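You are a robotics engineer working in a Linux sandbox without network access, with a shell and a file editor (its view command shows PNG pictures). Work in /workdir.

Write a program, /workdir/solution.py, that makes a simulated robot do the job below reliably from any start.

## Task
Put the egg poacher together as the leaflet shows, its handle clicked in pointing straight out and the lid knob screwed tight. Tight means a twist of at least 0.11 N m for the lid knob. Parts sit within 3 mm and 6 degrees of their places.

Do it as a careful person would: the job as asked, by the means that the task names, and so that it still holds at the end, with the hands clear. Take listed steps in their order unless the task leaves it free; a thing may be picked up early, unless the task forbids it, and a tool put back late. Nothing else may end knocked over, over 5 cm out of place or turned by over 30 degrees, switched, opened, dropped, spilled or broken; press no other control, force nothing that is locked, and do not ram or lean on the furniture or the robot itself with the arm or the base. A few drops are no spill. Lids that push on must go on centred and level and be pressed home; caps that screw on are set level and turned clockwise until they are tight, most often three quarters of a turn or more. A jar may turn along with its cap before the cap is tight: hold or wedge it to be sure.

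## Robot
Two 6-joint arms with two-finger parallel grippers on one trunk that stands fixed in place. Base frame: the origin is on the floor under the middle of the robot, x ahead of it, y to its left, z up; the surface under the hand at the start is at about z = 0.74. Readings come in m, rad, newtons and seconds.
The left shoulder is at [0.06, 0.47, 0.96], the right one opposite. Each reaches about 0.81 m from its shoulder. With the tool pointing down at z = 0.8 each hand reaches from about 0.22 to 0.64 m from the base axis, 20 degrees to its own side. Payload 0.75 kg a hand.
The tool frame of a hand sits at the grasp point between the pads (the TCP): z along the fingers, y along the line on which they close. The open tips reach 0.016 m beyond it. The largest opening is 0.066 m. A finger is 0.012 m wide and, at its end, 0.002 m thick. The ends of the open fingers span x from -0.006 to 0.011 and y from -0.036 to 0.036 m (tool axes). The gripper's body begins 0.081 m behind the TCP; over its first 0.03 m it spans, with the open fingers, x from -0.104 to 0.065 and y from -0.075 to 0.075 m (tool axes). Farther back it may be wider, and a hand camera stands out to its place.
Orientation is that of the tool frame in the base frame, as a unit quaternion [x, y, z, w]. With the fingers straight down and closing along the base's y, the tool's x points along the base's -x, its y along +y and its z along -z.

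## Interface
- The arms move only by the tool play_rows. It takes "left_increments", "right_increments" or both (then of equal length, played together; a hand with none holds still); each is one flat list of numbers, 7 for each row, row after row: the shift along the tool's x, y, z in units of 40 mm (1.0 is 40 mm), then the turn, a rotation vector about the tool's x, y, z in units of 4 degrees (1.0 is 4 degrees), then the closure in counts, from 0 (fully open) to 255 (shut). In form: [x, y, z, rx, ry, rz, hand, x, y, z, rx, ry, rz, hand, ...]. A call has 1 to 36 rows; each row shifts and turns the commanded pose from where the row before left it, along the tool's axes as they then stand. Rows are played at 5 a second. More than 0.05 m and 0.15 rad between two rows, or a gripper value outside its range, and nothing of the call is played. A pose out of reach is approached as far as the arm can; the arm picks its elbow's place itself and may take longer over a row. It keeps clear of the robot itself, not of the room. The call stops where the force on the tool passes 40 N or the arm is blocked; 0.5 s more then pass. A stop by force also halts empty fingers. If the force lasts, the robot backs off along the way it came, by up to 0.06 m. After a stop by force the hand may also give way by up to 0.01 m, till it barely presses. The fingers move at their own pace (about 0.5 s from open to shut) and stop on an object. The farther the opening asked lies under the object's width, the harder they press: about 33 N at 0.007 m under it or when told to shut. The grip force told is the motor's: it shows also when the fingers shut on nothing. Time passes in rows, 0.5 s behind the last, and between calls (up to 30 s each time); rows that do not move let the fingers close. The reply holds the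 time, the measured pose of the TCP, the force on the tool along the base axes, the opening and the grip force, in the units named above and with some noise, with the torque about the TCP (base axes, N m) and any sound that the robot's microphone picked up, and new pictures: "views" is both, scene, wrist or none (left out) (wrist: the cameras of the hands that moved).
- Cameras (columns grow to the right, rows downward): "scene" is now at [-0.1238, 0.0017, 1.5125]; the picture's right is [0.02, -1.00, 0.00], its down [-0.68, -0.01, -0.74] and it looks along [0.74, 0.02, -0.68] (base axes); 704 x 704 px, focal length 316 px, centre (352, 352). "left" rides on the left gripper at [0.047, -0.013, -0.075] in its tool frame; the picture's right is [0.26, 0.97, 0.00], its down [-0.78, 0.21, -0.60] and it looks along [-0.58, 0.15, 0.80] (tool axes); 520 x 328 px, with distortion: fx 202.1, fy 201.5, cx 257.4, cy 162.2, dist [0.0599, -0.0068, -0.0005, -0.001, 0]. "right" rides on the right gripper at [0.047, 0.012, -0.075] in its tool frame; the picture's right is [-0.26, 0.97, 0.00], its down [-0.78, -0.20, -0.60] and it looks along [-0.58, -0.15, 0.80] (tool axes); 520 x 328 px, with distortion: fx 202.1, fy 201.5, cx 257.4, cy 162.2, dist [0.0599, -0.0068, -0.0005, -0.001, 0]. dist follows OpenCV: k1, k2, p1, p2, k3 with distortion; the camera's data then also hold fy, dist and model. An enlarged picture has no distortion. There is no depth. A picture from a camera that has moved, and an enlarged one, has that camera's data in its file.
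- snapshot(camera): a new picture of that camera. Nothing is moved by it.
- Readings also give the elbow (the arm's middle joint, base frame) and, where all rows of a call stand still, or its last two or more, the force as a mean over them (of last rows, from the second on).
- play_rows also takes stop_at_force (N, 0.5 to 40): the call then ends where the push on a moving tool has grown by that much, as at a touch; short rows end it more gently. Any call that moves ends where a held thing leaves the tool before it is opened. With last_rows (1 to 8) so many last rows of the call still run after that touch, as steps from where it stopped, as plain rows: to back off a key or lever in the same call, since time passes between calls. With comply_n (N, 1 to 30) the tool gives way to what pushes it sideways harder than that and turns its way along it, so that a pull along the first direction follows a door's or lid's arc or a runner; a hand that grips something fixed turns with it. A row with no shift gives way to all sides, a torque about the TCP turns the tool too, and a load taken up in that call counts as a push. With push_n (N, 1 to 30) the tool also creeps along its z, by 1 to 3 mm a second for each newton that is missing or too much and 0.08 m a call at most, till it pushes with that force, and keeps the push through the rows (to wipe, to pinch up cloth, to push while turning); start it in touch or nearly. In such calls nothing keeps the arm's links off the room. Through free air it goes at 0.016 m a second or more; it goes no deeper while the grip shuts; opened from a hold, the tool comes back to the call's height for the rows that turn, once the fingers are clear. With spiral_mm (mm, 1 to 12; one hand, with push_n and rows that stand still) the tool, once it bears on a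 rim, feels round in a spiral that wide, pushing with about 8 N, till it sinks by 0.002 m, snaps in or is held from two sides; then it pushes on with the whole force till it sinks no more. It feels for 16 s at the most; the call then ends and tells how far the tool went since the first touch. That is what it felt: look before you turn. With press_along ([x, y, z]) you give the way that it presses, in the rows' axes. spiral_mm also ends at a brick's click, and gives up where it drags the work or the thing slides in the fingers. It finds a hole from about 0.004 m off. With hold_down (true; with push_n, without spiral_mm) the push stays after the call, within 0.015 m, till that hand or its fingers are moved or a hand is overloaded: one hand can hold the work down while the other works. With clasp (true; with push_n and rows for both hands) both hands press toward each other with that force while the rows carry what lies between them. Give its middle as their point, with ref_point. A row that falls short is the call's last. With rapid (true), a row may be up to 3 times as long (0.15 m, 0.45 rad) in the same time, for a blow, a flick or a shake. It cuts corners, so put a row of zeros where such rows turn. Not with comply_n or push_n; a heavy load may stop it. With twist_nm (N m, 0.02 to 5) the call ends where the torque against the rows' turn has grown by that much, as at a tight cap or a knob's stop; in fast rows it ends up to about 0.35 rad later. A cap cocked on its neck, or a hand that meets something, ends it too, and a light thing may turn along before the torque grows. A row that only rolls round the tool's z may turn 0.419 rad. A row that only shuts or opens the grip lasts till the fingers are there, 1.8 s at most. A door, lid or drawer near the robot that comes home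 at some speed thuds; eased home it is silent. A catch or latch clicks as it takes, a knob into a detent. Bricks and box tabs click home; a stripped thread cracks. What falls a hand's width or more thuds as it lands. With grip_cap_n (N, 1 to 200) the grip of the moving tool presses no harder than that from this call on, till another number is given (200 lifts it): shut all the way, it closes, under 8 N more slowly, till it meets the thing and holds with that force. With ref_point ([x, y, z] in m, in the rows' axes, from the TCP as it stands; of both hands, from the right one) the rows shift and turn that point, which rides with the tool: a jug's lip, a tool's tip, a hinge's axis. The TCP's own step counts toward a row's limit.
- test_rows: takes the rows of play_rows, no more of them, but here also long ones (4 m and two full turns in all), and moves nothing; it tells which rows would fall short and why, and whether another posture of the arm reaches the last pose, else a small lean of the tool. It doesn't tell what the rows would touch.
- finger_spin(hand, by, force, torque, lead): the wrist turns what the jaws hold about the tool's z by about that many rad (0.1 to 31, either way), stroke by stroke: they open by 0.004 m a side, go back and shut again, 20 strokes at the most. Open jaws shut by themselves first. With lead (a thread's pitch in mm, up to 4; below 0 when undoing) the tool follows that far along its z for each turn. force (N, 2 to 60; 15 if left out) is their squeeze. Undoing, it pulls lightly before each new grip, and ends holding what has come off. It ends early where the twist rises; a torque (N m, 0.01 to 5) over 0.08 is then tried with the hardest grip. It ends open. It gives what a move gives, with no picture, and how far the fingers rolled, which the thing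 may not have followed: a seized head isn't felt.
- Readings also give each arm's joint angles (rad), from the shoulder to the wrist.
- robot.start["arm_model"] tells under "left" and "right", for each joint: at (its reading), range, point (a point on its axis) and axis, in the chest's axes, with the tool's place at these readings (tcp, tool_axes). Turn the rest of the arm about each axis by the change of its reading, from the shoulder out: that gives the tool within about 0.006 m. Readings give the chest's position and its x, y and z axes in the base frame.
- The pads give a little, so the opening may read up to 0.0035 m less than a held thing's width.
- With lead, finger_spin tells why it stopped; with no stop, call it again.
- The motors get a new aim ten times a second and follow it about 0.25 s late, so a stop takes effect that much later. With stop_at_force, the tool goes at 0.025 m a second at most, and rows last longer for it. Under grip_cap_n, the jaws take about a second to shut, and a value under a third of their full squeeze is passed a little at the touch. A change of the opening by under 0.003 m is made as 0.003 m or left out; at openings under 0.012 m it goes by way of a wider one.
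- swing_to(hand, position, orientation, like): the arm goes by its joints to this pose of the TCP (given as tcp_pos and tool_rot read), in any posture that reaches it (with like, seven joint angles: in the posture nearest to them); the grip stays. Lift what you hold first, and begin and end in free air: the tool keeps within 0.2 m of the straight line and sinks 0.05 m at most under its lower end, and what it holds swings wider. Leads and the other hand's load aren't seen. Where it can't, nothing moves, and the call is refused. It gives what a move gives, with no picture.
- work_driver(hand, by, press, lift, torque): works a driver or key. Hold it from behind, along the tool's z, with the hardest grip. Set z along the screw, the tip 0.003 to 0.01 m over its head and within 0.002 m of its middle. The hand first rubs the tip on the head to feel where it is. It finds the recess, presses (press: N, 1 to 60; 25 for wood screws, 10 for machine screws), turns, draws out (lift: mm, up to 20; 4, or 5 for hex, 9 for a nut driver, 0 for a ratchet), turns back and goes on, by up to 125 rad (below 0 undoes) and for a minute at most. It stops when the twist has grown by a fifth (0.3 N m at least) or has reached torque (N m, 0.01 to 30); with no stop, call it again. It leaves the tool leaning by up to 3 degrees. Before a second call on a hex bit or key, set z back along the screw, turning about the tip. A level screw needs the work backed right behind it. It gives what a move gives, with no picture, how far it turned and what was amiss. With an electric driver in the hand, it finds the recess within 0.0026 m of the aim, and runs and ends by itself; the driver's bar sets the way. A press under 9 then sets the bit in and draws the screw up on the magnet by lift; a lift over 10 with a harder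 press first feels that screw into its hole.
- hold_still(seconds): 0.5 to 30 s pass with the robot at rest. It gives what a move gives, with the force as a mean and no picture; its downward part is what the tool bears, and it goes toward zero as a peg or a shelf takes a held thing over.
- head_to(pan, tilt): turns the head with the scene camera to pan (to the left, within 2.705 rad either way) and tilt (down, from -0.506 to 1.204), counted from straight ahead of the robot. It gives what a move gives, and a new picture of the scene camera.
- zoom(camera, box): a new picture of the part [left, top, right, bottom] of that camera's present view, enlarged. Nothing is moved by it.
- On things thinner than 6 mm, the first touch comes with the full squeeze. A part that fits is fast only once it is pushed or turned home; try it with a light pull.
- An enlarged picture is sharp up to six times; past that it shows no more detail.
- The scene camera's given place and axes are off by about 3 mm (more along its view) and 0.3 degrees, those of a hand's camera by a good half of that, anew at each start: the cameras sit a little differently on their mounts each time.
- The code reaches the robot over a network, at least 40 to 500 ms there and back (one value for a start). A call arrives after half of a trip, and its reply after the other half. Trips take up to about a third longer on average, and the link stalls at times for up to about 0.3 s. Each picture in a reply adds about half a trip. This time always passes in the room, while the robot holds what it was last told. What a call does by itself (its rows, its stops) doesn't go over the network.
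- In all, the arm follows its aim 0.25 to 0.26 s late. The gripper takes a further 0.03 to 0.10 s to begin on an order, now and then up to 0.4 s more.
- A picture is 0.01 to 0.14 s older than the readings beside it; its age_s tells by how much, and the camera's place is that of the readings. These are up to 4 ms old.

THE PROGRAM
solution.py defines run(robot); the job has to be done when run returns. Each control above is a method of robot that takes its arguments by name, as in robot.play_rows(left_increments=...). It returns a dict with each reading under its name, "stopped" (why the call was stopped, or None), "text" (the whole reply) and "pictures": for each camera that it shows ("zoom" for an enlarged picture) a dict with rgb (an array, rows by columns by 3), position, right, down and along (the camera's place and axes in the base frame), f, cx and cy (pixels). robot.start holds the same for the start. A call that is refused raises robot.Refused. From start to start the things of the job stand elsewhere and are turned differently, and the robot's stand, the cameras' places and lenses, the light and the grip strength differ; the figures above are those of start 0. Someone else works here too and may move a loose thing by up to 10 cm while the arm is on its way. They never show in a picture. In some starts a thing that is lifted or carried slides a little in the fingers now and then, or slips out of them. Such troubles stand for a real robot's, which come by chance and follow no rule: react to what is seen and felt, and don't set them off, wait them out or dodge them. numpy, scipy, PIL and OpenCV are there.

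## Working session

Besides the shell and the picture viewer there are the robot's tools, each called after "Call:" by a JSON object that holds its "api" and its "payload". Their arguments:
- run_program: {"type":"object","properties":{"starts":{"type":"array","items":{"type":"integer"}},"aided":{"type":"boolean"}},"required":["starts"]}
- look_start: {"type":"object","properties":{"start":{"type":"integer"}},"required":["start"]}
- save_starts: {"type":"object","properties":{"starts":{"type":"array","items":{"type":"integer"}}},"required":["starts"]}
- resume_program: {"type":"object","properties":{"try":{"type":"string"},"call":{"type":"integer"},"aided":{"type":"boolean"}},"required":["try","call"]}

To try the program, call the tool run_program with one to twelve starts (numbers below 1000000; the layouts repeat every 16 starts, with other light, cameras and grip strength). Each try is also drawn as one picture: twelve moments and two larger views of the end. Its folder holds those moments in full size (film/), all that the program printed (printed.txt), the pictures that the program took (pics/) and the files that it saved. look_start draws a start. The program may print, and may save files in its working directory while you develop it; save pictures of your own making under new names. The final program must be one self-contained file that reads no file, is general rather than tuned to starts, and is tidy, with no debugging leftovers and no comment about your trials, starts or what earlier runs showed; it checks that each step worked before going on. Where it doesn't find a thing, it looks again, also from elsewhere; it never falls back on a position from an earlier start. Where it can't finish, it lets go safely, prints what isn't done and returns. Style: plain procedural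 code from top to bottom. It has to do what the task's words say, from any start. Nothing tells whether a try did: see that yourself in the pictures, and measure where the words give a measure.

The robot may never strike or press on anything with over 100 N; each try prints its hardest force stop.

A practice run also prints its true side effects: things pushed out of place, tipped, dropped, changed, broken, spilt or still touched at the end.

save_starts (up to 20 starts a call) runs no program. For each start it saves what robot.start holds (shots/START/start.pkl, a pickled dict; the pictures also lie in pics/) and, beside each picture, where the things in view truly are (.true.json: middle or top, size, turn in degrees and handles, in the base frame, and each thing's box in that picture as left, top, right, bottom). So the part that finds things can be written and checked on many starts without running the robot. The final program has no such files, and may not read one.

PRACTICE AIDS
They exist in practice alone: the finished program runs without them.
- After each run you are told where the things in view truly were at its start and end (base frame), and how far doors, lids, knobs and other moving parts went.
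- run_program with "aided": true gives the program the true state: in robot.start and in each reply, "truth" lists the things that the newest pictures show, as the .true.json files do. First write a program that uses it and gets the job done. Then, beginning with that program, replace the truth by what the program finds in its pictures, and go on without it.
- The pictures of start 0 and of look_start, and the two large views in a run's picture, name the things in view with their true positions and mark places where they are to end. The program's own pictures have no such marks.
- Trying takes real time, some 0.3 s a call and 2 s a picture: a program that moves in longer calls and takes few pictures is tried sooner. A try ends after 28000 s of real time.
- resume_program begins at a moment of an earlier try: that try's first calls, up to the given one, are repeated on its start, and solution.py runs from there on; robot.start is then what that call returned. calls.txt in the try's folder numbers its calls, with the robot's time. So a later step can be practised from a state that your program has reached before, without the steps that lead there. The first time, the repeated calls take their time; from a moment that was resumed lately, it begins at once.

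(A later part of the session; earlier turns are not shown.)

```bash
cd /workdir && ls && wc -l src/*.py && cat src/a_poses.py src/b_shapes.py
```

```text
__pycache__
build.py
cl.sh
corr.pkl
dev_tail.py
dv.py
ed.py
g1.py
g2.py
g3.py
g4.py
g5.py
g6.py
g7.py
g8.py
g9.py
geo.py
k1.py
k2.py
kin.py
lg.sh
lib.py
main.py
mont.py
ov.py
pics
rs.py
runs
shots
solution.py
src
start0
t1.py
t2.py
t3.py
t4.py
t5.py
t6.py
t7.py
t8.py
vis.py
vision.py
x1.py
x2.py
x3.py
   76 src/a_poses.py
  127 src/b_shapes.py
  160 src/c_pictures.py
  161 src/d_survey.py
  296 src/e_arms.py
  151 src/f_plans.py
   91 src/g_handling.py
  150 src/h_steps.py
 1212 total
"""Puts the egg poacher together: handle, insert, four cups, lid and knob, in the leaflet's order.

The parts are found by fitting their edges to the cameras' pictures. The pan is drawn to where the right hand can work
on it from above, and the left hand passes over what lies out of the right hand's reach. Before each step the table
is looked over anew, so that whatever has been moved, has slipped or has not gone home is taken up again.
"""
from types import SimpleNamespace

import cv2
import numpy as np
from scipy.spatial import cKDTree
from scipy.spatial.transform import Rotation

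MM = 0.001
UP = np.array([0.0, 0.0, 1.0])
TABLE = 0.74
BOARD_TOP = TABLE + 12 * MM
SHOULDER = {"left": np.array([0.06, 0.47, 0.96]), "right": np.array([0.06, -0.47, 0.96])}


# ---------------------------------------------------------------- poses

def unit(v):
    return v / np.maximum(np.linalg.norm(v, axis=-1, keepdims=True), 1e-12)


def frame(position=(0, 0, 0), rotvec=(0, 0, 0)):
    T = np.eye(4)
    T[:3, :3] = Rotation.from_rotvec(rotvec).as_matrix()
    T[:3, 3] = position
    return T


def spin(degrees, axis=UP):
    return frame(rotvec=np.radians(degrees) * np.asarray(axis))


def heading(degrees):
    return np.array([np.cos(np.radians(degrees)), np.sin(np.radians(degrees)), 0.0])


def carry(T, points):
    return np.asarray(points, float) @ T[:3, :3].T + T[:3, 3]


def moved(T, shift=(0, 0, 0), turn=(0, 0, 0)):
    """T shifted, and turned about its own origin, both in the outer axes."""
    out = frame(T[:3, 3] + shift, turn)
    out[:3, :3] = out[:3, :3] @ T[:3, :3]
    return out


def gap(A, B):
    """The shift and the turn, in one vector, that move A to B."""
    return np.r_[B[:3, 3] - A[:3, 3], Rotation.from_matrix(B[:3, :3] @ A[:3, :3].T).as_rotvec()]


def within(outer, T):
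    """T as seen from the frame outer."""
    return np.linalg.solve(outer, T)


def yaw_of(T):
    return np.degrees(np.arctan2(T[..., 1, 0] - T[..., 0, 1], T[..., 0, 0] + T[..., 1, 1]))


def tilt_of(T):
    return np.degrees(np.arccos(np.clip(T[..., 2, 2], -1, 1)))


def levelled(T):
    return frame(T[:3, 3]) @ spin(yaw_of(T))


def wrap(degrees, period=360):
    return (degrees + period / 2) % period - period / 2


# ---------------------------------------------------------------- shapes

def chain(corners, pitch):
    """Points along a chain of straight edges, each with its tangent."""
    out = []
    for a, b in zip(np.array(corners[:-1], float), np.array(corners[1:], float)):
        n = int(np.clip(1.5 * np.linalg.norm(b - a) / pitch, 2, 40))
        out += [np.r_[a + (b - a) * (k + 1) / (n + 1), unit(b - a)] for k in range(n)]
    return np.array(out)


def shape(rings=(), walls=(), loops=(), rounded=(), rounding=3.0, profile=(), bores=(), boxes=(), posts=(), pitch=3.0,
          period=0):
    """A part's edges, in mm: rings (x, y, z, r), outlines of cones (r0, z0, r1, z1) round its axis, chains of
    sharp edges, and chains of rounded ones, which show as the outline only.
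    The turned profile, less its bores (x, y, r), and the boxes hide edges.
    The posts (x, y, top, r) are the room it takes up. It looks the same after a turn by period degrees (0: any)."""
    sharp, round_edges = [chain(loop, pitch) for loop in loops], [chain(loop, pitch) for loop in rounded]
    for x, y, z, r in rings:
        a = np.linspace(0, 2 * np.pi, int(np.clip(2 * np.pi * r / pitch, 24, 120)), endpoint=False)
        sharp.append(np.c_[x + r * np.cos(a), y + r * np.sin(a), 0 * a + z, -np.sin(a), np.cos(a), 0 * a])
    cones = [(r0 + (r1 - r0) * t, z0 + (z1 - z0) * t, r1 - r0, z1 - z0)
             for r0, z0, r1, z1 in walls for t in np.linspace(0.15, 0.85, 5)]
    solid = np.zeros((400, 480), np.uint8)
    if len(profile):
        cv2.fillPoly(solid, [np.round(np.array(profile) * 4 + [0, 160]).astype(np.int32)], 1)
        solid = cv2.erode(solid, np.ones((5, 5), np.uint8))
    points = np.vstack(sharp + round_edges)[:, :3] * MM
    return SimpleNamespace(sharp=np.vstack(sharp) * MM, rods=np.vstack(round_edges + [np.zeros((0, 6))]) * MM,
                           cones=np.array(cones, float).reshape(-1, 4) * MM, solid=solid, period=period,
                           rounding=rounding * MM,
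                           bores=np.array(bores, float).reshape(-1, 3) * MM,
                           boxes=np.array(boxes, float).reshape(-1, 2, 3) * MM, posts=np.array(posts, float) * MM,
                           points=points, middle=(points.min(0) + points.max(0)) / 2,
                           radius=np.ptp(points, axis=0).max() / 2)


def hidden(part, points, eye):
    """Which points (in the part's frame) the part's solid hides from the eye."""
    way = unit(eye - points)
    out = np.zeros(len(points), bool)
    if part.solid.any():
        ray = points[:, None] + way[:, None] * np.r_[1.5:30:1.0, 30:2000 * part.radius + 20:2.0][:, None] * MM
        r = np.clip(np.hypot(ray[..., 0], ray[..., 1]) * 4000, 0, 479).astype(int)
        z = np.clip(ray[..., 2] * 4000 + 160, 0, 399).astype(int)
        inside = part.solid[z, r] > 0
        for x, y, radius in part.bores:
            inside &= np.hypot(ray[..., 0] - x, ray[..., 1] - y) > radius + 0.5 * MM
        out |= inside.any(1)
    for low, high in part.boxes:
        a, b = (low + 0.4 * MM - points) / (way + 1e-12), (high - 0.4 * MM - points) / (way + 1e-12)
        out |= np.maximum(np.minimum(a, b).max(1), 0) < np.maximum(a, b).min(1)
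    return out


def covered(covers, points, eye):
    """Which points are hidden from the eye by any of some parts, each given with its pose."""
    out = np.zeros(len(points), bool)
    for part, T in covers:
        out |= hidden(part, carry(np.linalg.inv(T), points), carry(np.linalg.inv(T), eye))
    return out


def edges_seen(part, eye):
    """Points and tangents of the edges and outlines that show from the eye (all in the part's frame)."""
    r, z, dr, dz = part.cones.T
    cosine = (dz * r + dr * (eye[2] - z)) / (dz * np.hypot(eye[0], eye[1]) + 1e-12)
    ok = np.abs(cosine) < 0.98
    r, z, dr, dz = (np.tile(v[ok], 2) for v in (r, z, dr, dz))
    a = np.arctan2(eye[1], eye[0]) + np.r_[np.arccos(cosine[ok]), -np.arccos(cosine[ok])]
    rods = np.vstack([part.rods, part.rods * [1, 1, 1, -1, -1, -1]])
    aside = unit(np.cross(rods[:, 3:], eye - rods[:, :3]))
    outermost = (aside @ part.rods[:, :3].T).max(1, initial=-1) < (aside * rods[:, :3]).sum(1) + 0.4 * part.rounding
    edges = np.vstack([part.sharp, (rods + np.c_[part.rounding * aside, 0 * aside])[outermost],
                       np.c_[r * np.cos(a), r * np.sin(a), z, dr * np.cos(a), dr * np.sin(a), dz]])
    points, tangents = edges[:, :3], unit(edges[:, 3:])
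    show = ~hidden(part, points, eye)
    return points[show], tangents[show]


# Each part's frame has its origin at the middle of its underside (the handle's: of its peg's) and z up.
# x points to the pan's lug, along the handle, to a cup's tab and between two holes of the insert.
# The board's origin is the middle of its top, and its posts are the handle's rests.
HOLES = [52 * heading(a)[:2] for a in (45, 135, 225, 315)]
HANDLE_PLAN = [(-8, -6.95), (135.9, -10.45), (144, -2.2), (144, 2.2), (135.9, 10.45), (-8, 6.95), (-8, -6.95)]
BOARD = shape(loops=[[(-160, -430, 0), (160, -430, 0), (160, 430, 0), (-160, 430, 0), (-160, -430, 0)],
                     [(-160, -430, -12), (-160, 430, -12)]],
              posts=[(x, y, 20, 12) for x in (-138, -125, -112) for y in (-233, -317)])
PAN = shape(rings=[(0, 0, 58, 101.5), (0, 0, 58, 98.5), (0, 0, 42.5, 92.3), (0, 0, 3, 86), (0, 0, 40.5, 101.5),
                   (117.3, 0, 35, 7.2)],
            loops=[[(101, -11.7, z), (128, -11.7, z), (128, 11.7, z), (101, 11.7, z)] for z in (34.7, 21.3)],
            profile=[(0, 0), (88, 0), (96, 11), (96, 38), (101.5, 40.5), (101.5, 58), (98.5, 58), (98.5, 42.5),
                     (92.3, 42.5), (92.3, 10), (86, 3), (0, 3)],
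            boxes=[[(100, -12, 21), (128, 12, 35)]], posts=[(0, 0, 58, 102), (116, 0, 35, 16)], period=360)
HANDLE = shape(rings=[(18, 0, 32.3, 6.05)] * 2 + [(0, 0, 0, 6.1)], walls=[(6.1, 1, 6.1, 12)],
               rounded=[[(x, y, z) for x, y in HANDLE_PLAN] for z in (15, 27.3)]
               + [[(x, y, 15), (x, y, 27.3)] for x, y in HANDLE_PLAN[:-1]],
               profile=[(0, 0), (6, 0), (6, 12), (0, 12)], boxes=[[(-10, -9.3, 12.2), (138, 9.3, 30)]],
               posts=[(x, 0, 32, 15) for x in range(0, 140, 19)], pitch=2.5, period=360)
INSERT = shape(rings=[(x, y, z, r) for x, y, r in [(0, 0, 97)] + [(*h, 28.5) for h in HOLES] for z in (0, 3)]
               + [(0, 0, 28.5, 8.5), (0, 0, 11, 8.7)], walls=[(9, 11, 9, 28)],
               profile=[(0, 0), (97, 0), (97, 3), (4, 3), (4, 11), (9, 11), (9, 29), (0, 29)],
               bores=[(*h, 28.5) for h in HOLES], posts=[(0, 0, 3, 97), (0, 0, 29, 9)], pitch=4.5, period=90)
CUP = shape(rings=[(0, 0, 27, 31.5), (0, 0, 27, 25.7), (0, 0, 2, 20), (0, 0, 10, 24.8)],
            loops=[[(r, -8, 27), (r, -8, 43.7), (r, 8, 43.7), (r, 8, 27)] for r in (27.2, 30.4)],
            profile=[(0, 0), (18, 0), (24.8, 10), (27, 25), (31.5, 25), (31.5, 27), (0, 27)],
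            boxes=[[(27.2, -8, 27), (30.4, 8, 44)]], posts=[(0, 0, 27, 32), (26, 0, 44, 8)], period=360)
LID = shape(rings=[(0, 0, 7, 102.5), (0, 0, 9, 102.5), (0, 0, 12, 93.9), (0, 0, 66, 2)]
            + [(0, 0, 55, 13), (0, 0, 39.5, 14)] * 2, walls=[(14, 40, 14, 54), (2.9, 55, 2.9, 65)] * 2,
            rounded=[[(*84.5 * heading(a)[:2], 23.7) for a in np.arange(0, 361, 7.5)]], rounding=8, pitch=4,
            profile=[(0, 0), (96, 0), (96, 7), (102.5, 7), (102.5, 9), (93.5, 12), (92, 23), (86, 29), (50, 36),
                     (14, 39.5), (14, 55), (3, 55), (3, 66), (0, 66)],
            posts=[(0, 0, 12, 103), (0, 0, 31, 93), (0, 0, 39, 50), (0, 0, 66, 14)])
KNOB = shape(rings=[(0, 0, 0.3, 13), (0, 0, 27.8, 19.2)], walls=[(20.9, 13, 20.9, 27), (13, 0, 13, 7)],
             rounded=[[(*20 * heading(a)[:2], z) for a in range(0, 361, 30)] for z in (13.8, 25.8)], rounding=1,
             profile=[(0, 0), (13, 0), (13, 8), (20, 13), (20, 26), (18.5, 27.8), (0, 27.8)],
             posts=[(0, 0, 28, 22)], period=30)
CUPS = ("cup 1", "cup 2", "cup 3", "cup 4")
PARTS = {"pan": PAN, "handle": HANDLE, "insert": INSERT, **dict.fromkeys(CUPS, CUP), "lid": LID, "knob": KNOB}

# The fingers, in the tool's frame: the outline of the open tips, and the hull of one finger from its pad outward.
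FINGERTIPS = shape(loops=[[(15, 47 * s, -14), (9.2, 33.4 * s, 16), (-1.2, 33.4 * s, 16), (-6.7, 33.4 * s, -14)]
                          for s in (1, -1)], pitch=1.5)
FINGER_HULL = [(-1.5, 0, 16), (9.5, 0, 16), (9.5, 1, 16), (-17, 0, -70), (17, 0, -45), (21, 25, -40), (-17, 25, -40),
               (21, 27, -48), (17, 27, -70), (-17, 27, -70)]
```

```bash
cd /workdir && cat src/c_pictures.py
```

```text
# ---------------------------------------------------------------- pictures

def project(pic, points):
    d = np.asarray(points, float) - pic["position"]
    depth = np.maximum(d @ pic["along"], 0.004)
    x, y = d @ pic["right"] / depth, d @ pic["down"] / depth
    if "dist" in pic:
        k1, k2, p1, p2 = pic["dist"][:4]
        r2 = np.minimum(x * x + y * y, 4.0)
        k = 1 + k1 * r2 + k2 * r2 * r2
        x, y = x * k + 2 * p1 * x * y + p2 * (r2 + 2 * x * x), y * k + p1 * (r2 + 2 * y * y) + 2 * p2 * x * y
    return np.stack([pic["cx"] + pic["f"] * x, pic["cy"] + pic.get("fy", pic["f"]) * y], -1)


def sample(image, pixels):
    flat = pixels.reshape(-1, pixels.shape[-2], 2).astype(np.float32)
    out = cv2.remap(image, flat, None, cv2.INTER_LINEAR, borderMode=cv2.BORDER_REPLICATE)
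    return out.reshape(pixels.shape[:-1] + image.shape[2:])


def prepare(pic):
    """A copy of a picture with what the edge search needs; "free" marks the pixels that may be used."""
    image = 16 * np.sqrt(pic["rgb"].astype(np.float32) + 4)
    soft = cv2.GaussianBlur(image, (0, 0), 1.2)
    gx, gy = cv2.Sobel(soft, -1, 1, 0, scale=1 / 8), cv2.Sobel(soft, -1, 0, 1, scale=1 / 8)
    return {**pic, **{key: np.array(pic[key], float) for key in ("position", "right", "down", "along")},
            "image": cv2.GaussianBlur(image, (0, 0), 0.7),
            "tensor": np.dstack([(gx * gx).sum(2), (gx * gy).sum(2), (gy * gy).sum(2)]),
            "free": np.pad(np.ones(np.subtract(image.shape[:2], 6), np.uint8), 3)}


def usable(pic, pixels):
    rows, columns = pic["free"].shape
    return pic["free"][np.clip(pixels[..., 1], 0, rows - 1).astype(int),
                       np.clip(pixels[..., 0], 0, columns - 1).astype(int)] > 0


def blot(pic, mask, points):
    """Clears the pixels of a mask that the hull of some points takes up in a picture."""
    points = points[(points - pic["position"]) @ pic["along"] > 0.008]
    if len(points):
        hull = cv2.convexHull(project(pic, points).astype(np.int32))
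        cv2.fillPoly(mask, [hull], 0)
        cv2.polylines(mask, [hull], True, 0, 7)


def outline(pic, part, T, covers=()):
    """A part's edge points that should show in a picture: in its own frame, as pixels, and their normals."""
    points, tangents = edges_seen(part, carry(np.linalg.inv(T), pic["position"]))
    world = carry(T, points)
    show = ((world - pic["position"]) @ pic["along"] > 0.02) & ~covered(covers, world, pic["position"])
    pixels = project(pic, world)
    along = unit(project(pic, carry(T, points + 1e-4 * tangents)) - pixels)
    return points[show], pixels[show], along[show][:, ::-1] * [1, -1]


def edge_strength(pic, pixels, normals):
    """From 0 to 1: how clearly edges with these normals run through each set of pixels."""
    xx, xy, yy = np.moveaxis(sample(pic["tensor"], pixels), -1, 0)
    across = xx * normals[..., 0] ** 2 + 2 * xy * normals[..., 0] * normals[..., 1] + yy * normals[..., 1] ** 2
    g = np.maximum(np.sqrt(np.maximum(across, 0)) - 1.5 * np.sqrt(np.maximum(xx + yy - across, 0)), 0)
    show = usable(pic, pixels)
    return (g / (g + 3.0) * show).sum(-1) / (0.5 * show.sum(-1) + 0.5 * show.shape[-1])


def edge_offsets(pic, pixels, normals, reach):
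    """For each pixel, the way along its normal to the best edge within reach, and that edge's clearness."""
    steps = np.arange(-reach - 1.0, reach + 1.01, 0.5)
    line = pixels[:, None] + steps[None, :, None] * normals[:, None]
    side = normals[:, None, ::-1] * [1, -1]
    colours = sum(sample(pic["image"], line + s * side) for s in (-1.2, 0, 1.2)) / 3
    g = np.linalg.norm(colours[:, 2:] - colours[:, :-2], axis=2)
    a, b, c = g[:, :-2], g[:, 1:-1], g[:, 2:]
    at = steps[2:-2]
    clear = b / (b + 5.0) * ((b >= a) & (b > c)) * usable(pic, line[:, 2:-2])
    best = (np.arange(len(g)), np.argmax(clear * np.exp(-(at / reach) ** 2), axis=1))
    fine = 0.25 * (a[best] - c[best]) / np.minimum(a[best] - 2 * b[best] + c[best], -1e-6)
    return at[best[1]] + np.clip(fine, -0.25, 0.25), clear[best]


def loose(shift, tilt, turn, rise=None):
    """A spread of so many mm sideways and up, and degrees of tilt and turn."""
    return np.diag(np.r_[np.array([shift, shift, shift if rise is None else rise]) * MM,
                         np.radians([tilt, tilt, turn])] ** 2)


def refine(pic, part, T, prior, spread, covers=(), reaches=(6, 4, 3, 2, 2)):
    """Pulls a part's pose onto the picture's edges, held loosely to the prior pose by the 6 x 6 spread.
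    The fit holds the pose, its spread, and as its score the share of the edges that the picture bears out."""
    hold = np.linalg.inv(spread)
    for reach in reaches:
        points, pixels, normals = outline(pic, part, T, covers)
        show = usable(pic, pixels)
        if show.sum() < 10:
            return SimpleNamespace(pose=T, spread=spread, score=0.0, borne=0.0)
        points, pixels, normals = points[show], pixels[show], normals[show]
        offsets, clear = edge_offsets(pic, pixels, normals, reach)
        arms = points @ T[:3, :3].T
        rates = np.stack([((project(pic, T[:3, 3] + arms + d) - pixels) * normals).sum(1)
                          for d in 1e-5 * np.eye(3)], 1) / 1e-5
        J = np.c_[rates, np.cross(arms, rates)]
        pull, step = hold @ gap(T, prior), np.zeros(6)
        for _ in range(4):
            w = 0.5 * clear ** 2 / (1 + ((offsets - J @ step) / (0.3 * reach)) ** 2) ** 2
            firm = J.T @ (J * w[:, None]) + hold
            step = np.linalg.solve(firm, J.T @ (w * offsets) + pull)
        T = moved(T, step[:3], step[3:])
    borne = np.minimum(clear / 0.6, 1) * np.exp(-0.5 * ((offsets - J @ step) / 0.8) ** 2)
    return SimpleNamespace(pose=T, spread=np.linalg.inv(firm), score=borne.sum() / (len(borne) + 4),
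                           borne=borne.sum())


def grid(half_x, half_y, stride):
    """Level shifts in rows and columns, up to so far each way."""
    xs, ys = (np.arange(-round(half / stride), round(half / stride) + 1) * stride for half in (half_x, half_y))
    return np.stack(np.meshgrid(xs, ys, [0.0], indexing="ij"), -1)[:, :, 0]


def peaks(score, size, keep):
    """The rows and columns of the highest few local maxima."""
    score = score.astype(np.float32)
    found = np.argwhere(score >= cv2.dilate(score, np.ones((size, size), np.uint8)))
    return sorted(map(tuple, found), key=lambda k: -score[k])[:keep]


def sweep(pic, part, T, half_x, half_y, covers=(), keep=2):
    """The best few places for a part as it slides level by up to so far from T, with their scores."""
    points, _, normals = outline(pic, part, T, covers)
    if len(points) < 10:
        return []
    pick = slice(None, None, max(1, len(points) // 80))
    world = carry(T, points[pick])
    stride = max(1.8 * np.linalg.norm(world.mean(0) - pic["position"]) / pic["f"], min(half_x / 16, 4 * MM))
    shifts = grid(half_x, half_y, stride)
    score = np.vstack([edge_strength(pic, project(pic, rows[:, :, None] + world), normals[pick])
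                       for rows in np.array_split(shifts, 1 + shifts.size // 12000)])
    return [(score[k], moved(T, shifts[k])) for k in peaks(score, 5, keep)]


def locate(pic, part, guesses, radius, spread, covers=(), keep=5):
    """The best fit of a part that lies within radius of one of the guessed poses."""
    starts = sorted(((score, T) for guess in guesses for score, T in sweep(pic, part, guess, radius, radius, covers)),
                    key=lambda start: -start[0])[:keep]
    fits = [refine(pic, part, T, T, spread, covers) for _, T in starts]
    return max(fits + [SimpleNamespace(pose=guesses[0], spread=spread, score=0.0, borne=0.0)], key=lambda fit: fit.score)


def best_turn(pic, part, fit, spread, covers=()):
    """The fit, or a better one with the part turned about its own axis."""
    if not part.period or part is HANDLE:
        return fit
    turned = [fit.pose @ spin(a) for a in np.arange(0, part.period, 2 + part.period / 90)]
    views = [outline(pic, part, T, covers)[1:] for T in turned]
    if min(len(pixels) for pixels, _ in views) < 10:
        return fit
    score = np.array([edge_strength(pic, *view) for view in views])
    fits = [refine(pic, part, turned[k], turned[k], spread, covers, (4, 3, 2, 2)) for k, _ in peaks(score[:, None], 5, 3)]
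    return max(fits + [fit], key=lambda fit: fit.score * fit.borne ** 0.5)
```

```bash
cd /workdir && cat src/d_survey.py
```

```text
# ---------------------------------------------------------------- looking the table over

WORK_AREA = np.array([0.515, -0.10, BOARD_TOP])
WORK_HALF = (0.28, 0.62)
FAIR, SURE = 0.5, 0.68


def zoom_on(job, points, margin):
    """An enlarged picture from the scene camera round some points, with a margin in its pixels."""
    pixels = project(job.scene, points)
    middle, half = (pixels.min(0) + pixels.max(0)) / 2, np.ptp(pixels, axis=0).max() / 2 + margin
    box = [float(v) for v in np.r_[middle - half, middle + half]]
    return prepare(job.robot.zoom(camera="scene", box=box)["pictures"]["zoom"])


def close_up(job, name, T):
    """The scene camera's sharpest picture of a part at a pose."""
    return zoom_on(job, carry(T, [PARTS[name].middle]), 58 * job.scene["f"] / 316)


def find_board(pic):
    """The board's pose, by the step in brightness round its edge."""
    light = np.log(pic["image"][..., 1])
    rim = BOARD.points[BOARD.points[:, 2] == 0]
    inward = -np.sign(rim) * (np.abs(rim) > np.array([159, 429, 1]) * MM) * 6 * MM
    shifts = grid(0.16, 0.25, 4 * MM)
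    inner, outer = (sample(light, project(pic, WORK_AREA + shifts[:, :, None] + rim + s * inward)) for s in (1, -1))
    T = frame(WORK_AREA + shifts[peaks(np.clip(inner - outer, -0.05, 0.05).mean(2), 5, 1)[0]])
    return refine(pic, BOARD, T, T, loose(10, 0.05, 2, 0.2))


def inside_board(job, points):
    """How far points lie inside the board's edge (below zero: outside)."""
    return (np.array([160, 430]) * MM - np.abs(carry(np.linalg.inv(job.board), points)[..., :2])).min(-1)


def surface_under(job, points):
    return np.where(inside_board(job, points) > 0, BOARD_TOP, TABLE)


def resting(part, turned, spot, level):
    """The pose of a part, turned so, whose middle is over a spot and whose lowest point is at a level."""
    middle = carry(turned, part.middle)
    lowest = min(carry(turned, np.vstack([part.points, [0, 0, 0]]))[:, 2])
    return moved(turned, [spot[0] - middle[0], spot[1] - middle[1], level - lowest])


def ways_to_lie(part, tumbled):
    """The ways in which a part may be turned when it stands or leans on the board's edge, or when it has tumbled."""
    if part is HANDLE:
        return [spin(a) @ spin(roll, [1, 0, 0]) for a in range(0, 360, 6)
                for roll in ((90, 180, 270) if tumbled else (0,))]
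    if part is CUP:
        tilts = (65, 100, 170) if tumbled else (0, 25)
    elif part is KNOB:
        tilts = (25, 90, 180) if tumbled else (0, 59)
    else:
        tilts = (0,) if part is PAN else (15,) if tumbled else (0, 6.5)
    return [spin(tilt, heading(a)) for tilt in tilts for a in range(0, 360 if tilt % 180 else 1, 30 if tilt > 9 else 45)]


def colour_map(job, pic, part):
    """From 0 to 1: how much each pixel has a cup's yellow, or else the black of the handle and the knob."""
    rgb = cv2.GaussianBlur(pic["rgb"].astype(np.float32), (0, 0), 1) + 2
    wood = np.median(sample(rgb, project(pic, carry(job.board, grid(0.15, 0.42, 0.02)))), axis=(0, 1))
    red, green, blue = np.moveaxis(rgb / wood, -1, 0)
    if part is CUP:
        return np.clip((0.85 - blue / green) / 0.2, 0, 1)
    return np.maximum(np.clip((0.36 - red) / 0.1, 0, 1),
                      np.clip((0.75 - red) / 0.15, 0, 1) * np.clip((blue / red - 1.1) / 0.15, 0, 1))


def has_its_colour(job, pic, part, T):
    if part.radius > 90 * MM:
        return True
    inner = carry(T, 0.7 * part.points + 0.3 * part.middle)
    return sample(colour_map(job, pic, part).astype(np.float32), project(pic, inner)).mean() > 0.45


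def likely_spots(job, pic, name):
    """Where the overview suggests a part's middle to be, the likeliest first and other parts' places last."""
    part, free = PARTS[name], pic["free"].copy()
    for other, T in job.places.items():
        if other != name and (part is not CUP or PARTS[other] is CUP):
            blot(pic, free, carry(T, np.vstack([PARTS[other].points, PARTS[other].points * [1, 1, 0]])))
    if name in ("pan", "insert", "lid"):
        found = [start for y in (-2, 0, 2) for start in sweep({**pic, "free": free}, part, frame(
            WORK_AREA + [0, y * WORK_HALF[1] / 3, 0]), WORK_HALF[0], WORK_HALF[1] / 3)]
        return [T[:3, 3] for _, T in sorted(found, key=lambda start: -start[0])[:3]]
    spots = WORK_AREA + grid(*WORK_HALF, 4 * MM) + 15 * MM * UP
    colour = colour_map(job, pic, part) * (free if part is CUP else 0.25 + 0.75 * free)
    plan = sample(colour.astype(np.float32), project(pic, spots))
    score = cv2.GaussianBlur(plan, (0, 0), part.radius / (7 * MM), borderType=cv2.BORDER_CONSTANT)
    if part is KNOB:
        score -= cv2.GaussianBlur(plan, (0, 0), 9, borderType=cv2.BORDER_CONSTANT)
    return [spots[k] for k in peaks(score, 11, 3) if score[k] > 0.05]


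def covers_of(job, name, but=()):
    """The other parts near a part, with their poses."""
    return [(PARTS[other], T) for other, T in job.places.items() if other != name and other not in but
            and np.linalg.norm(T[:3, 3] - job.places.get(name, T)[:3, 3]) < 0.3]


def put(job, name, T):
    """Notes a part's place. All that is fitted to the pan goes along with it."""
    job.places[name] = T
    if name == "pan":
        job.places.update({other: T @ seat for other, seat in job.seated.items()})


def assembly(job, pic):
    """The pan and all that is fitted to it as one shape, made of the edges that show from a picture's camera."""
    eye = carry(np.linalg.inv(job.places["pan"]), pic["position"])
    members, edges = {"pan": np.eye(4), **job.seated}, []
    for name, seat in members.items():
        points, tangents = edges_seen(PARTS[name], carry(np.linalg.inv(seat), eye))
        points, tangents = carry(seat, points), tangents @ seat[:3, :3].T
        covers = [(PARTS[other], T) for other, T in members.items() if other != name]
        edges.append(np.c_[points, tangents][~covered(covers, points, eye)])
    return SimpleNamespace(**{**vars(PAN), "sharp": np.vstack(edges), "solid": np.zeros(1), "boxes": []})


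def examine(job, overview, name, spot):
    """The best fit of a part whose middle is about over a spot, however it lies there."""
    part, covers = PARTS[name], covers_of(job, name)
    big = part.radius > 50 * MM
    pic, best = close_up(job, name, frame(spot - part.middle * [1, 1, 0])), None
    for tumbled in (False, True):
        level = float(surface_under(job, spot)) + (7 * MM if part is HANDLE and not tumbled else 0)
        guesses = [resting(part, turned, spot, level) for turned in ways_to_lie(part, tumbled)]
        spread = loose(10, 0.05 if part is PAN else 4 if big else 8, 10, 4)
        if big:
            rough = best_turn(overview, part, locate(overview, part, guesses, 25 * MM, spread), spread)
            guesses = [moved(rough.pose, rise * MM * unit(rough.pose[:3, 3] - pic["position"])) for rise in (-8, 0, 8)]
        fit = locate(pic, part, guesses, (5 if big else 15) * MM, spread, covers, 3 if big else 10)
        fit = best_turn(pic, part, fit, spread, covers)
        best = fit if best is None or fit.score > best.score + 0.05 else best
        if best.score > SURE:
            break
    return best


def find(job, overview, name):
    """Looks for a part on the table and notes its place. Tells whether it was found."""
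    job.places.pop(name, None)
    taken = [carry(T, PARTS[other].middle) for other, T in job.places.items()]
    score, place = FAIR, None
    for spot in likely_spots(job, overview, name):
        fit = examine(job, overview, name, spot)
        middle = carry(fit.pose, PARTS[name].middle)
        twin = name in CUPS and any(np.linalg.norm(middle - point) < 20 * MM for point in taken)
        if fit.score > score and not twin and has_its_colour(job, overview, PARTS[name], fit.pose):
            score, place = fit.score, fit.pose
        if score > SURE:
            break
    if place is not None:
        job.places[name] = levelled(place) if tilt_of(place) < 1 + 0.2 / PARTS[name].radius else place
    return place is not None
```

```bash
cd /workdir && cat src/e_arms.py
```

```text
# ---------------------------------------------------------------- the arms

DOWN = spin(180, [0, 1, 0])
REACH = 0.592
OPEN = 66 * MM
PADS = np.array([4, 0, 10]) * MM
PARKED = {"left": frame([0.22, 0.55, 1.05]) @ DOWN, "right": frame([0.22, -0.58, 1.05]) @ DOWN}


class Mishap(Exception):
    """A step has not gone as it should."""


def act(job, control, **arguments):
    job.now = getattr(job.robot, control)(**arguments)
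    return job.now


def read_pose(job, hand):
    return frame(job.now[hand + "_tcp_pos"], Rotation.from_quat(job.now[hand + "_tool_rot"]).as_rotvec())


def arm_of(hand, T):
    """From the shoulder to the wrist, for one or many poses of the tool."""
    return T[..., :3, 3] - 0.2 * T[..., :3, 2] - SHOULDER[hand]


def bearing(hand, T):
    arm = arm_of(hand, T)
    return np.degrees(np.arctan2(arm[..., 1], arm[..., 0]))


def roll_of(hand, T):
    """About how far the wrist's last joint is turned, in degrees."""
    return wrap(bearing(hand, T) - yaw_of(T @ DOWN))


def lean_axes(hand, T):
    """The two axes round which the hand leans from where it is read: the wrist's hinge and the forearm."""
    arm = arm_of(hand, T)
    out, length = heading(bearing(hand, T)), np.linalg.norm(arm)
    slope = np.arcsin(arm[2] / length) - np.arccos(min(length / 0.606, 1))
    return np.c_[np.cross(UP, out), np.cos(slope) * out + np.sin(slope) * UP]


def true_pose(job, hand, read):
    return moved(read, turn=lean_axes(hand, read) @ job.lean[hand])


def tool(job, hand):
    return true_pose(job, hand, read_pose(job, hand))


def within_reach(hand, T):
    """A pose of the tool, leant outward as far as the arm needs to get there."""
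    for _ in range(80):
        if np.linalg.norm(arm_of(hand, T)) <= REACH:
            break
        T = moved(T, turn=np.radians(0.5) * unit(np.cross(T[:3, 2], arm_of(hand, T))))
    return T


def to_read(job, hand, T):
    """What the readings say when the tool truly is at T."""
    return within_reach(hand, moved(T, turn=-lean_axes(hand, T) @ job.lean[hand]))


def play(job, hand, steps, **options):
    """Plays steps (shift and turn in the tool's axes) with the hand's present grip."""
    grip = round(255 * (1 - job.opening[hand] / OPEN))
    rows = [[*step[:3] / 0.04, *np.degrees(step[3:]) / 4, grip] for step in np.array(steps, float)]
    for first in range(0, len(rows), 36):
        flat = [float(value) for row in rows[first:first + 36] for value in row]
        if act(job, "play_rows", views="none", **{hand + "_increments": flat}, **options)["stopped"]:
            return job.now["stopped"]
    return None


def path(hand, start, end, pace):
    """The poses of the rows on a straight line. The wrist unwinds the way that keeps it within its range, and the
    rows are shorter where the arm is nearly stretched and the elbow would have to whip round."""
    twist = yaw_of(within(start, end))
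    unwound = roll_of(hand, end) - roll_of(hand, start) - wrap(bearing(hand, end) - bearing(hand, start))
    twist += 360 * round((unwound - twist) / 360)
    swing, shift = gap(np.eye(4), within(start, end) @ spin(-twist))[3:], end[:3, 3] - start[:3, 3]

    def poses(shares):
        return np.array([moved(start @ frame(rotvec=s * swing) @ spin(s * twist), s * shift) for s in shares])

    shares = np.linspace(0, 1, 21)
    bend = np.arccos(np.minimum(np.linalg.norm(arm_of(hand, poses(shares)), axis=1) / 0.606, 0.99))
    even = max(np.linalg.norm(shift) / pace, np.hypot(np.linalg.norm(swing), np.radians(twist)) / 0.11, 0.01) / 20
    rows = np.r_[0, np.cumsum(np.maximum(np.abs(np.diff(np.log(bend))) / 0.08, even))]
    return poses(np.interp(np.linspace(0, rows[-1], 2 + int(rows[-1]))[1:], rows, shares))


def follow(job, hand, goals, pace=25 * MM):
    """Moves the tool from where it is along straight lines through some poses."""
    poses = [read_pose(job, hand)]
    for goal in goals:
        poses += list(path(hand, poses[-1], to_read(job, hand, goal), pace))
    stopped = play(job, hand, [gap(np.eye(4), within(a, b)) for a, b in zip(poses, poses[1:] + poses[-1:])])
    if stopped:
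        raise Mishap(f"the {hand} hand was stopped: {stopped}")


def set_fingers(job, hand, opening):
    job.opening[hand] = min(opening, OPEN)
    play(job, hand, np.zeros((4, 6)))
    return job.now[hand + "_opening"]


def rise_to(job, hand, goal):
    """Moves up to a pose, and once more if the soft joints have left the tool far below it."""
    follow(job, hand, [goal], 10 * MM)
    if tool(job, hand)[2, 3] < goal[2, 3] - 10 * MM:
        follow(job, hand, [goal], 10 * MM)


def step_down(job, hand, goal):
    """Moves the tool a little way down to a pose. Tells whether something bears it there. The joints' friction shows
    as an upward force too, so the most that has shown in the first stretch of the way down is left out."""
    follow(job, hand, [goal], 8 * MM)
    force, top, free = job.now[hand + "_ft_force"][2], *job.descent[hand]
    if top - tool(job, hand)[2, 3] > 30 * MM and free > -np.inf:
        return force > free + 4
    job.descent[hand] = top, max(free, force)
    return force > 14


def lower(job, hand, goal, way):
    """Comes down onto a pose along a line. The soft joints are true only while none of them turns back, so it
    goes in steps that all lead down, each putting right most of what is left aside. Tells how far off it ends."""
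    job.descent[hand] = tool(job, hand)[2, 3], -np.inf
    for _ in range(24):
        error = gap(true_pose(job, hand, to_read(job, hand, goal)), tool(job, hand))
        height, aside = error[2], error[:3] - error[2] * way / way[2]
        depth = np.clip(0.3 * height, 2.5 * MM, 12 * MM)
        shift, turn = (0.7, 0.2) if height < 15 * MM else (0.9, 0.8)
        if height < 1.2 * MM or step_down(job, hand, moved(tool(job, hand), -shift * aside - depth * way / way[2],
                                                           -turn * error[3:])):
            break
    return gap(goal, tool(job, hand))[:3]


def sink(job, hand, most):
    """Lets the tool go on straight down, by so much at most. Tells whether it has come to be borne."""
    floor = tool(job, hand)[2, 3] - most
    for _ in range(10 + int(most / (2 * MM))):
        if step_down(job, hand, moved(tool(job, hand), -2.5 * MM * UP)):
            return True
        if tool(job, hand)[2, 3] < floor:
            break
    return False


def posts_at(part, T):
    """The room that a part takes up at a pose, as upright posts (x, y, top, r) in the base frame."""
    tops, feet = carry(T, part.posts[:, :3]), carry(T, part.posts[:, :3] * [1, 1, 0])
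    top = np.maximum(tops[:, 2], feet[:, 2]) + part.posts[:, 3] * np.sin(np.radians(tilt_of(T)))
    return np.c_[(tops + feet)[:, :2] / 2, top, part.posts[:, 3]]


def posts_round(job, *but):
    """The posts of everything on the table but some parts."""
    return np.vstack([posts_at(BOARD, job.board)]
                     + [posts_at(PARTS[name], T) for name, T in job.places.items() if name not in but])


def travel(job, hand, goal, pace=25 * MM):
    """Takes the tool, and what it holds, up, across and down to a pose, just clear of all that stands on the way."""
    here, name = tool(job, hand), job.held[hand]
    load = np.vstack([FINGERTIPS.points] + ([carry(job.grasp[hand], PARTS[name].points)] if name else []))
    hang = max(-(load @ T[2, :3]).min() for T in (here, goal))
    posts, line = posts_round(job, name), np.linspace(here[:2, 3], goal[:2, 3], 20)
    apart = np.linalg.norm(posts[:, None, :2] - line, axis=2).min(1) - posts[:, 3]
    level = posts[apart < 0.06 + np.linalg.norm(load, axis=1).max(), 2].max(initial=BOARD_TOP) + hang + 30 * MM
    follow(job, hand, [moved(T, max(level - T[2, 3], 0) * UP) for T in (here, goal)] + [goal], pace)


def park(job, hand):
    if np.linalg.norm(gap(tool(job, hand), PARKED[hand])[:3]) > 0.04:
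        here = tool(job, hand)
        follow(job, hand, [moved(here, max(0.95 - here[2, 3], 0) * UP), PARKED[hand]], 35 * MM)


# ---------------------------------------------------------------- the hands' cameras

def camera_frame(pic):
    axes = np.c_[pic["right"], pic["down"], pic["along"]]
    return frame(pic["position"], Rotation.from_matrix(axes).as_rotvec())


def measure_mount(job, hand, pic):
    """Notes where the camera is said to sit on the hand, and where the open fingertips in its picture show it to."""
    pic, read = prepare(pic), read_pose(job, hand)
    job.lens[hand] = {key: pic[key] for key in ("f", "cx", "cy")}
    job.mount_told[hand] = within(read, camera_frame(pic))
    tips = locate(pic, FINGERTIPS, [read], 4 * MM, loose(2, 0.15, 0.15))
    job.mount[hand] = within(tips.pose if tips.score > FAIR else read, camera_frame(pic))


def place_camera(job, hand, pic):
    pic["tool"] = true_pose(job, hand, pic["read"])
    pic["right"], pic["down"], pic["along"], pic["position"] = (pic["tool"] @ job.mount[hand])[:3].T


def hand_picture(job, hand, points=None):
    """A picture from a hand's camera, enlarged round some points if they are given and close together. It holds the
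    camera's and the tool's true poses, and leaves out the fingers."""
    box = np.array([0, 0, 520, 328])
    if points is not None:
        lens = {**job.lens[hand], "read": read_pose(job, hand)}
        place_camera(job, hand, lens)
        pixels = np.clip(project(lens, points), box[:2], box[2:])
        half = np.maximum((np.ptp(pixels, axis=0) / 2 + 12) / box[2:], 0.17).max() * box[2:]
        middle = np.clip((pixels.min(0) + pixels.max(0)) / 2, half, box[2:] - half)
        box = np.r_[middle - half, middle + half] if half[0] < 210 else box
    if box[2] - box[0] < 520:
        pic = prepare(job.robot.zoom(camera=hand, box=[float(v) for v in box])["pictures"]["zoom"])
    else:
        pic = prepare(job.robot.snapshot(camera=hand)["pictures"][hand])
    pic["read"] = camera_frame(pic) @ np.linalg.inv(job.mount_told[hand])
    place_camera(job, hand, pic)
    for side in (1, -1):
        corners = (np.array(FINGER_HULL) * MM + [0, job.now[hand + "_opening"] / 2, 0]) * [1, side, 1]
        blot(pic, pic["free"], carry(pic["tool"], np.vstack([np.linspace(a, b, 8) for a in corners for b in corners])))
    return pic


def learn_lean(job, hand, pic, fit, known, doubt):
    """Corrects the hand's lean by how a part of known tilt (within doubt, in rad) shows in its picture."""
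    axes = lean_axes(hand, pic["read"])[:2]
    spread = job.lean_spread[hand] + np.radians(0.4) ** 2 * np.eye(2)
    gain = spread @ axes.T @ np.linalg.inv(axes @ spread @ axes.T + 4 * fit.spread[3:5, 3:5] + doubt ** 2 * np.eye(2))
    job.lean[hand] = job.lean[hand] + gain @ np.cross(fit.pose[:3, 2], known[:3, 2])[:2]
    job.lean_spread[hand] = spread - gain @ axes @ spread
    seen = within(pic["tool"], fit.pose)
    place_camera(job, hand, pic)
    return pic["tool"] @ seen


def core_of(part, T):
    """The points of a part that matter most for gripping it or fitting it."""
    return carry(T, part.points[part.points[:, 0] < 45 * MM] if part is HANDLE else part.points)


def sight(job, hand, name, finely=False):
    """Measures a part's place with a hand's camera, which also tells how the hand leans.
    A fitted part is found along with the pan and the rest, and then measured by itself."""
    pic = hand_picture(job, hand, core_of(PARTS[name], job.places[name]) if finely else None)
    whole = "pan" if name in job.seated else name
    part, known = assembly(job, pic) if whole == "pan" else PARTS[whole], job.places[whole]
    covers = covers_of(job, whole, job.seated if whole == "pan" else ())
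    level, unsure = tilt_of(known) < 0.5, job.lean_spread[hand].trace() > np.radians(2) ** 2
    leans = np.radians(grid(3.5, 3.5, 3.5).reshape(-1, 3)) if unsure else np.zeros((1, 3))
    guesses = [moved(moved(pic["tool"], turn=lean) @ within(pic["tool"], known), up * MM * UP)
               for lean in leans for up in (-8, -4, 0, 4, 8)]
    spread = loose(8, 3 if unsure or not level else 1.5, 4, 4)
    fit = locate(pic, part, guesses, 20 * MM, spread, covers, 16 if unsure else 7)
    if part.radius < 50 * MM and not finely:
        fit = best_turn(pic, part, fit, spread, covers)
    if fit.score < 0.42:
        raise Mishap(f"the {name} is not where it was")
    T = fit.pose
    if part is not HANDLE and part is not KNOB:
        T = learn_lean(job, hand, pic, fit, known, (0.25 if level else 1.5) * MM / part.radius)
    if level:
        T = levelled(refine(pic, part, T, levelled(T), loose(3, 0.15, 3), covers, (3, 2, 2)).pose)
    put(job, whole, T)
    if whole == "pan" and job.seated:
        T = job.places[name]
        T = refine(pic, PARTS[name], T, T, loose(1.5, 0.1, 2, 0.3), covers_of(job, name), (3, 2, 2)).pose
        job.places[name] = levelled(T)
        job.seated.update({other: within(job.places["pan"], job.places[other]) for other in job.seated})


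def sight_load(job, hand):
    """Measures how the held part sits in the fingers. The pads square it up, so it can mainly pivot and slide."""
    name = job.held[hand]
    pic = hand_picture(job, hand, core_of(PARTS[name], tool(job, hand) @ job.grasp[hand]))
    axes, T = pic["tool"][:3, :3], pic["tool"] @ job.grasp[hand]
    pads = carry(pic["tool"], PADS)
    mapping = np.block([[axes, np.cross(axes.T, T[:3, 3] - pads).T], [np.zeros((3, 3)), axes]])
    spread = mapping @ np.diag(np.r_[np.array([2, 0.5, 2]) * MM, np.radians([0.7, 2.5, 1.5])] ** 2) @ mapping.T
    fit = refine(pic, PARTS[name], T, T, spread)
    if fit.score < SURE:
        slid = [pic["tool"] @ frame(PADS + down * MM * UP) @ spin(pivot, [0, 1, 0]) @ frame(-PADS) @ job.grasp[hand]
                for down in (-3, 0, 3, 6) for pivot in range(-30, 31, 5)]
        other = locate(pic, PARTS[name], slid, 4 * MM, spread)
        fit = other if other.score > fit.score + 0.05 else fit
    if fit.score < 0.35:
        raise Mishap(f"the {name} does not show in the {hand} hand")
    job.grasp[hand] = within(pic["tool"], fit.pose)
```

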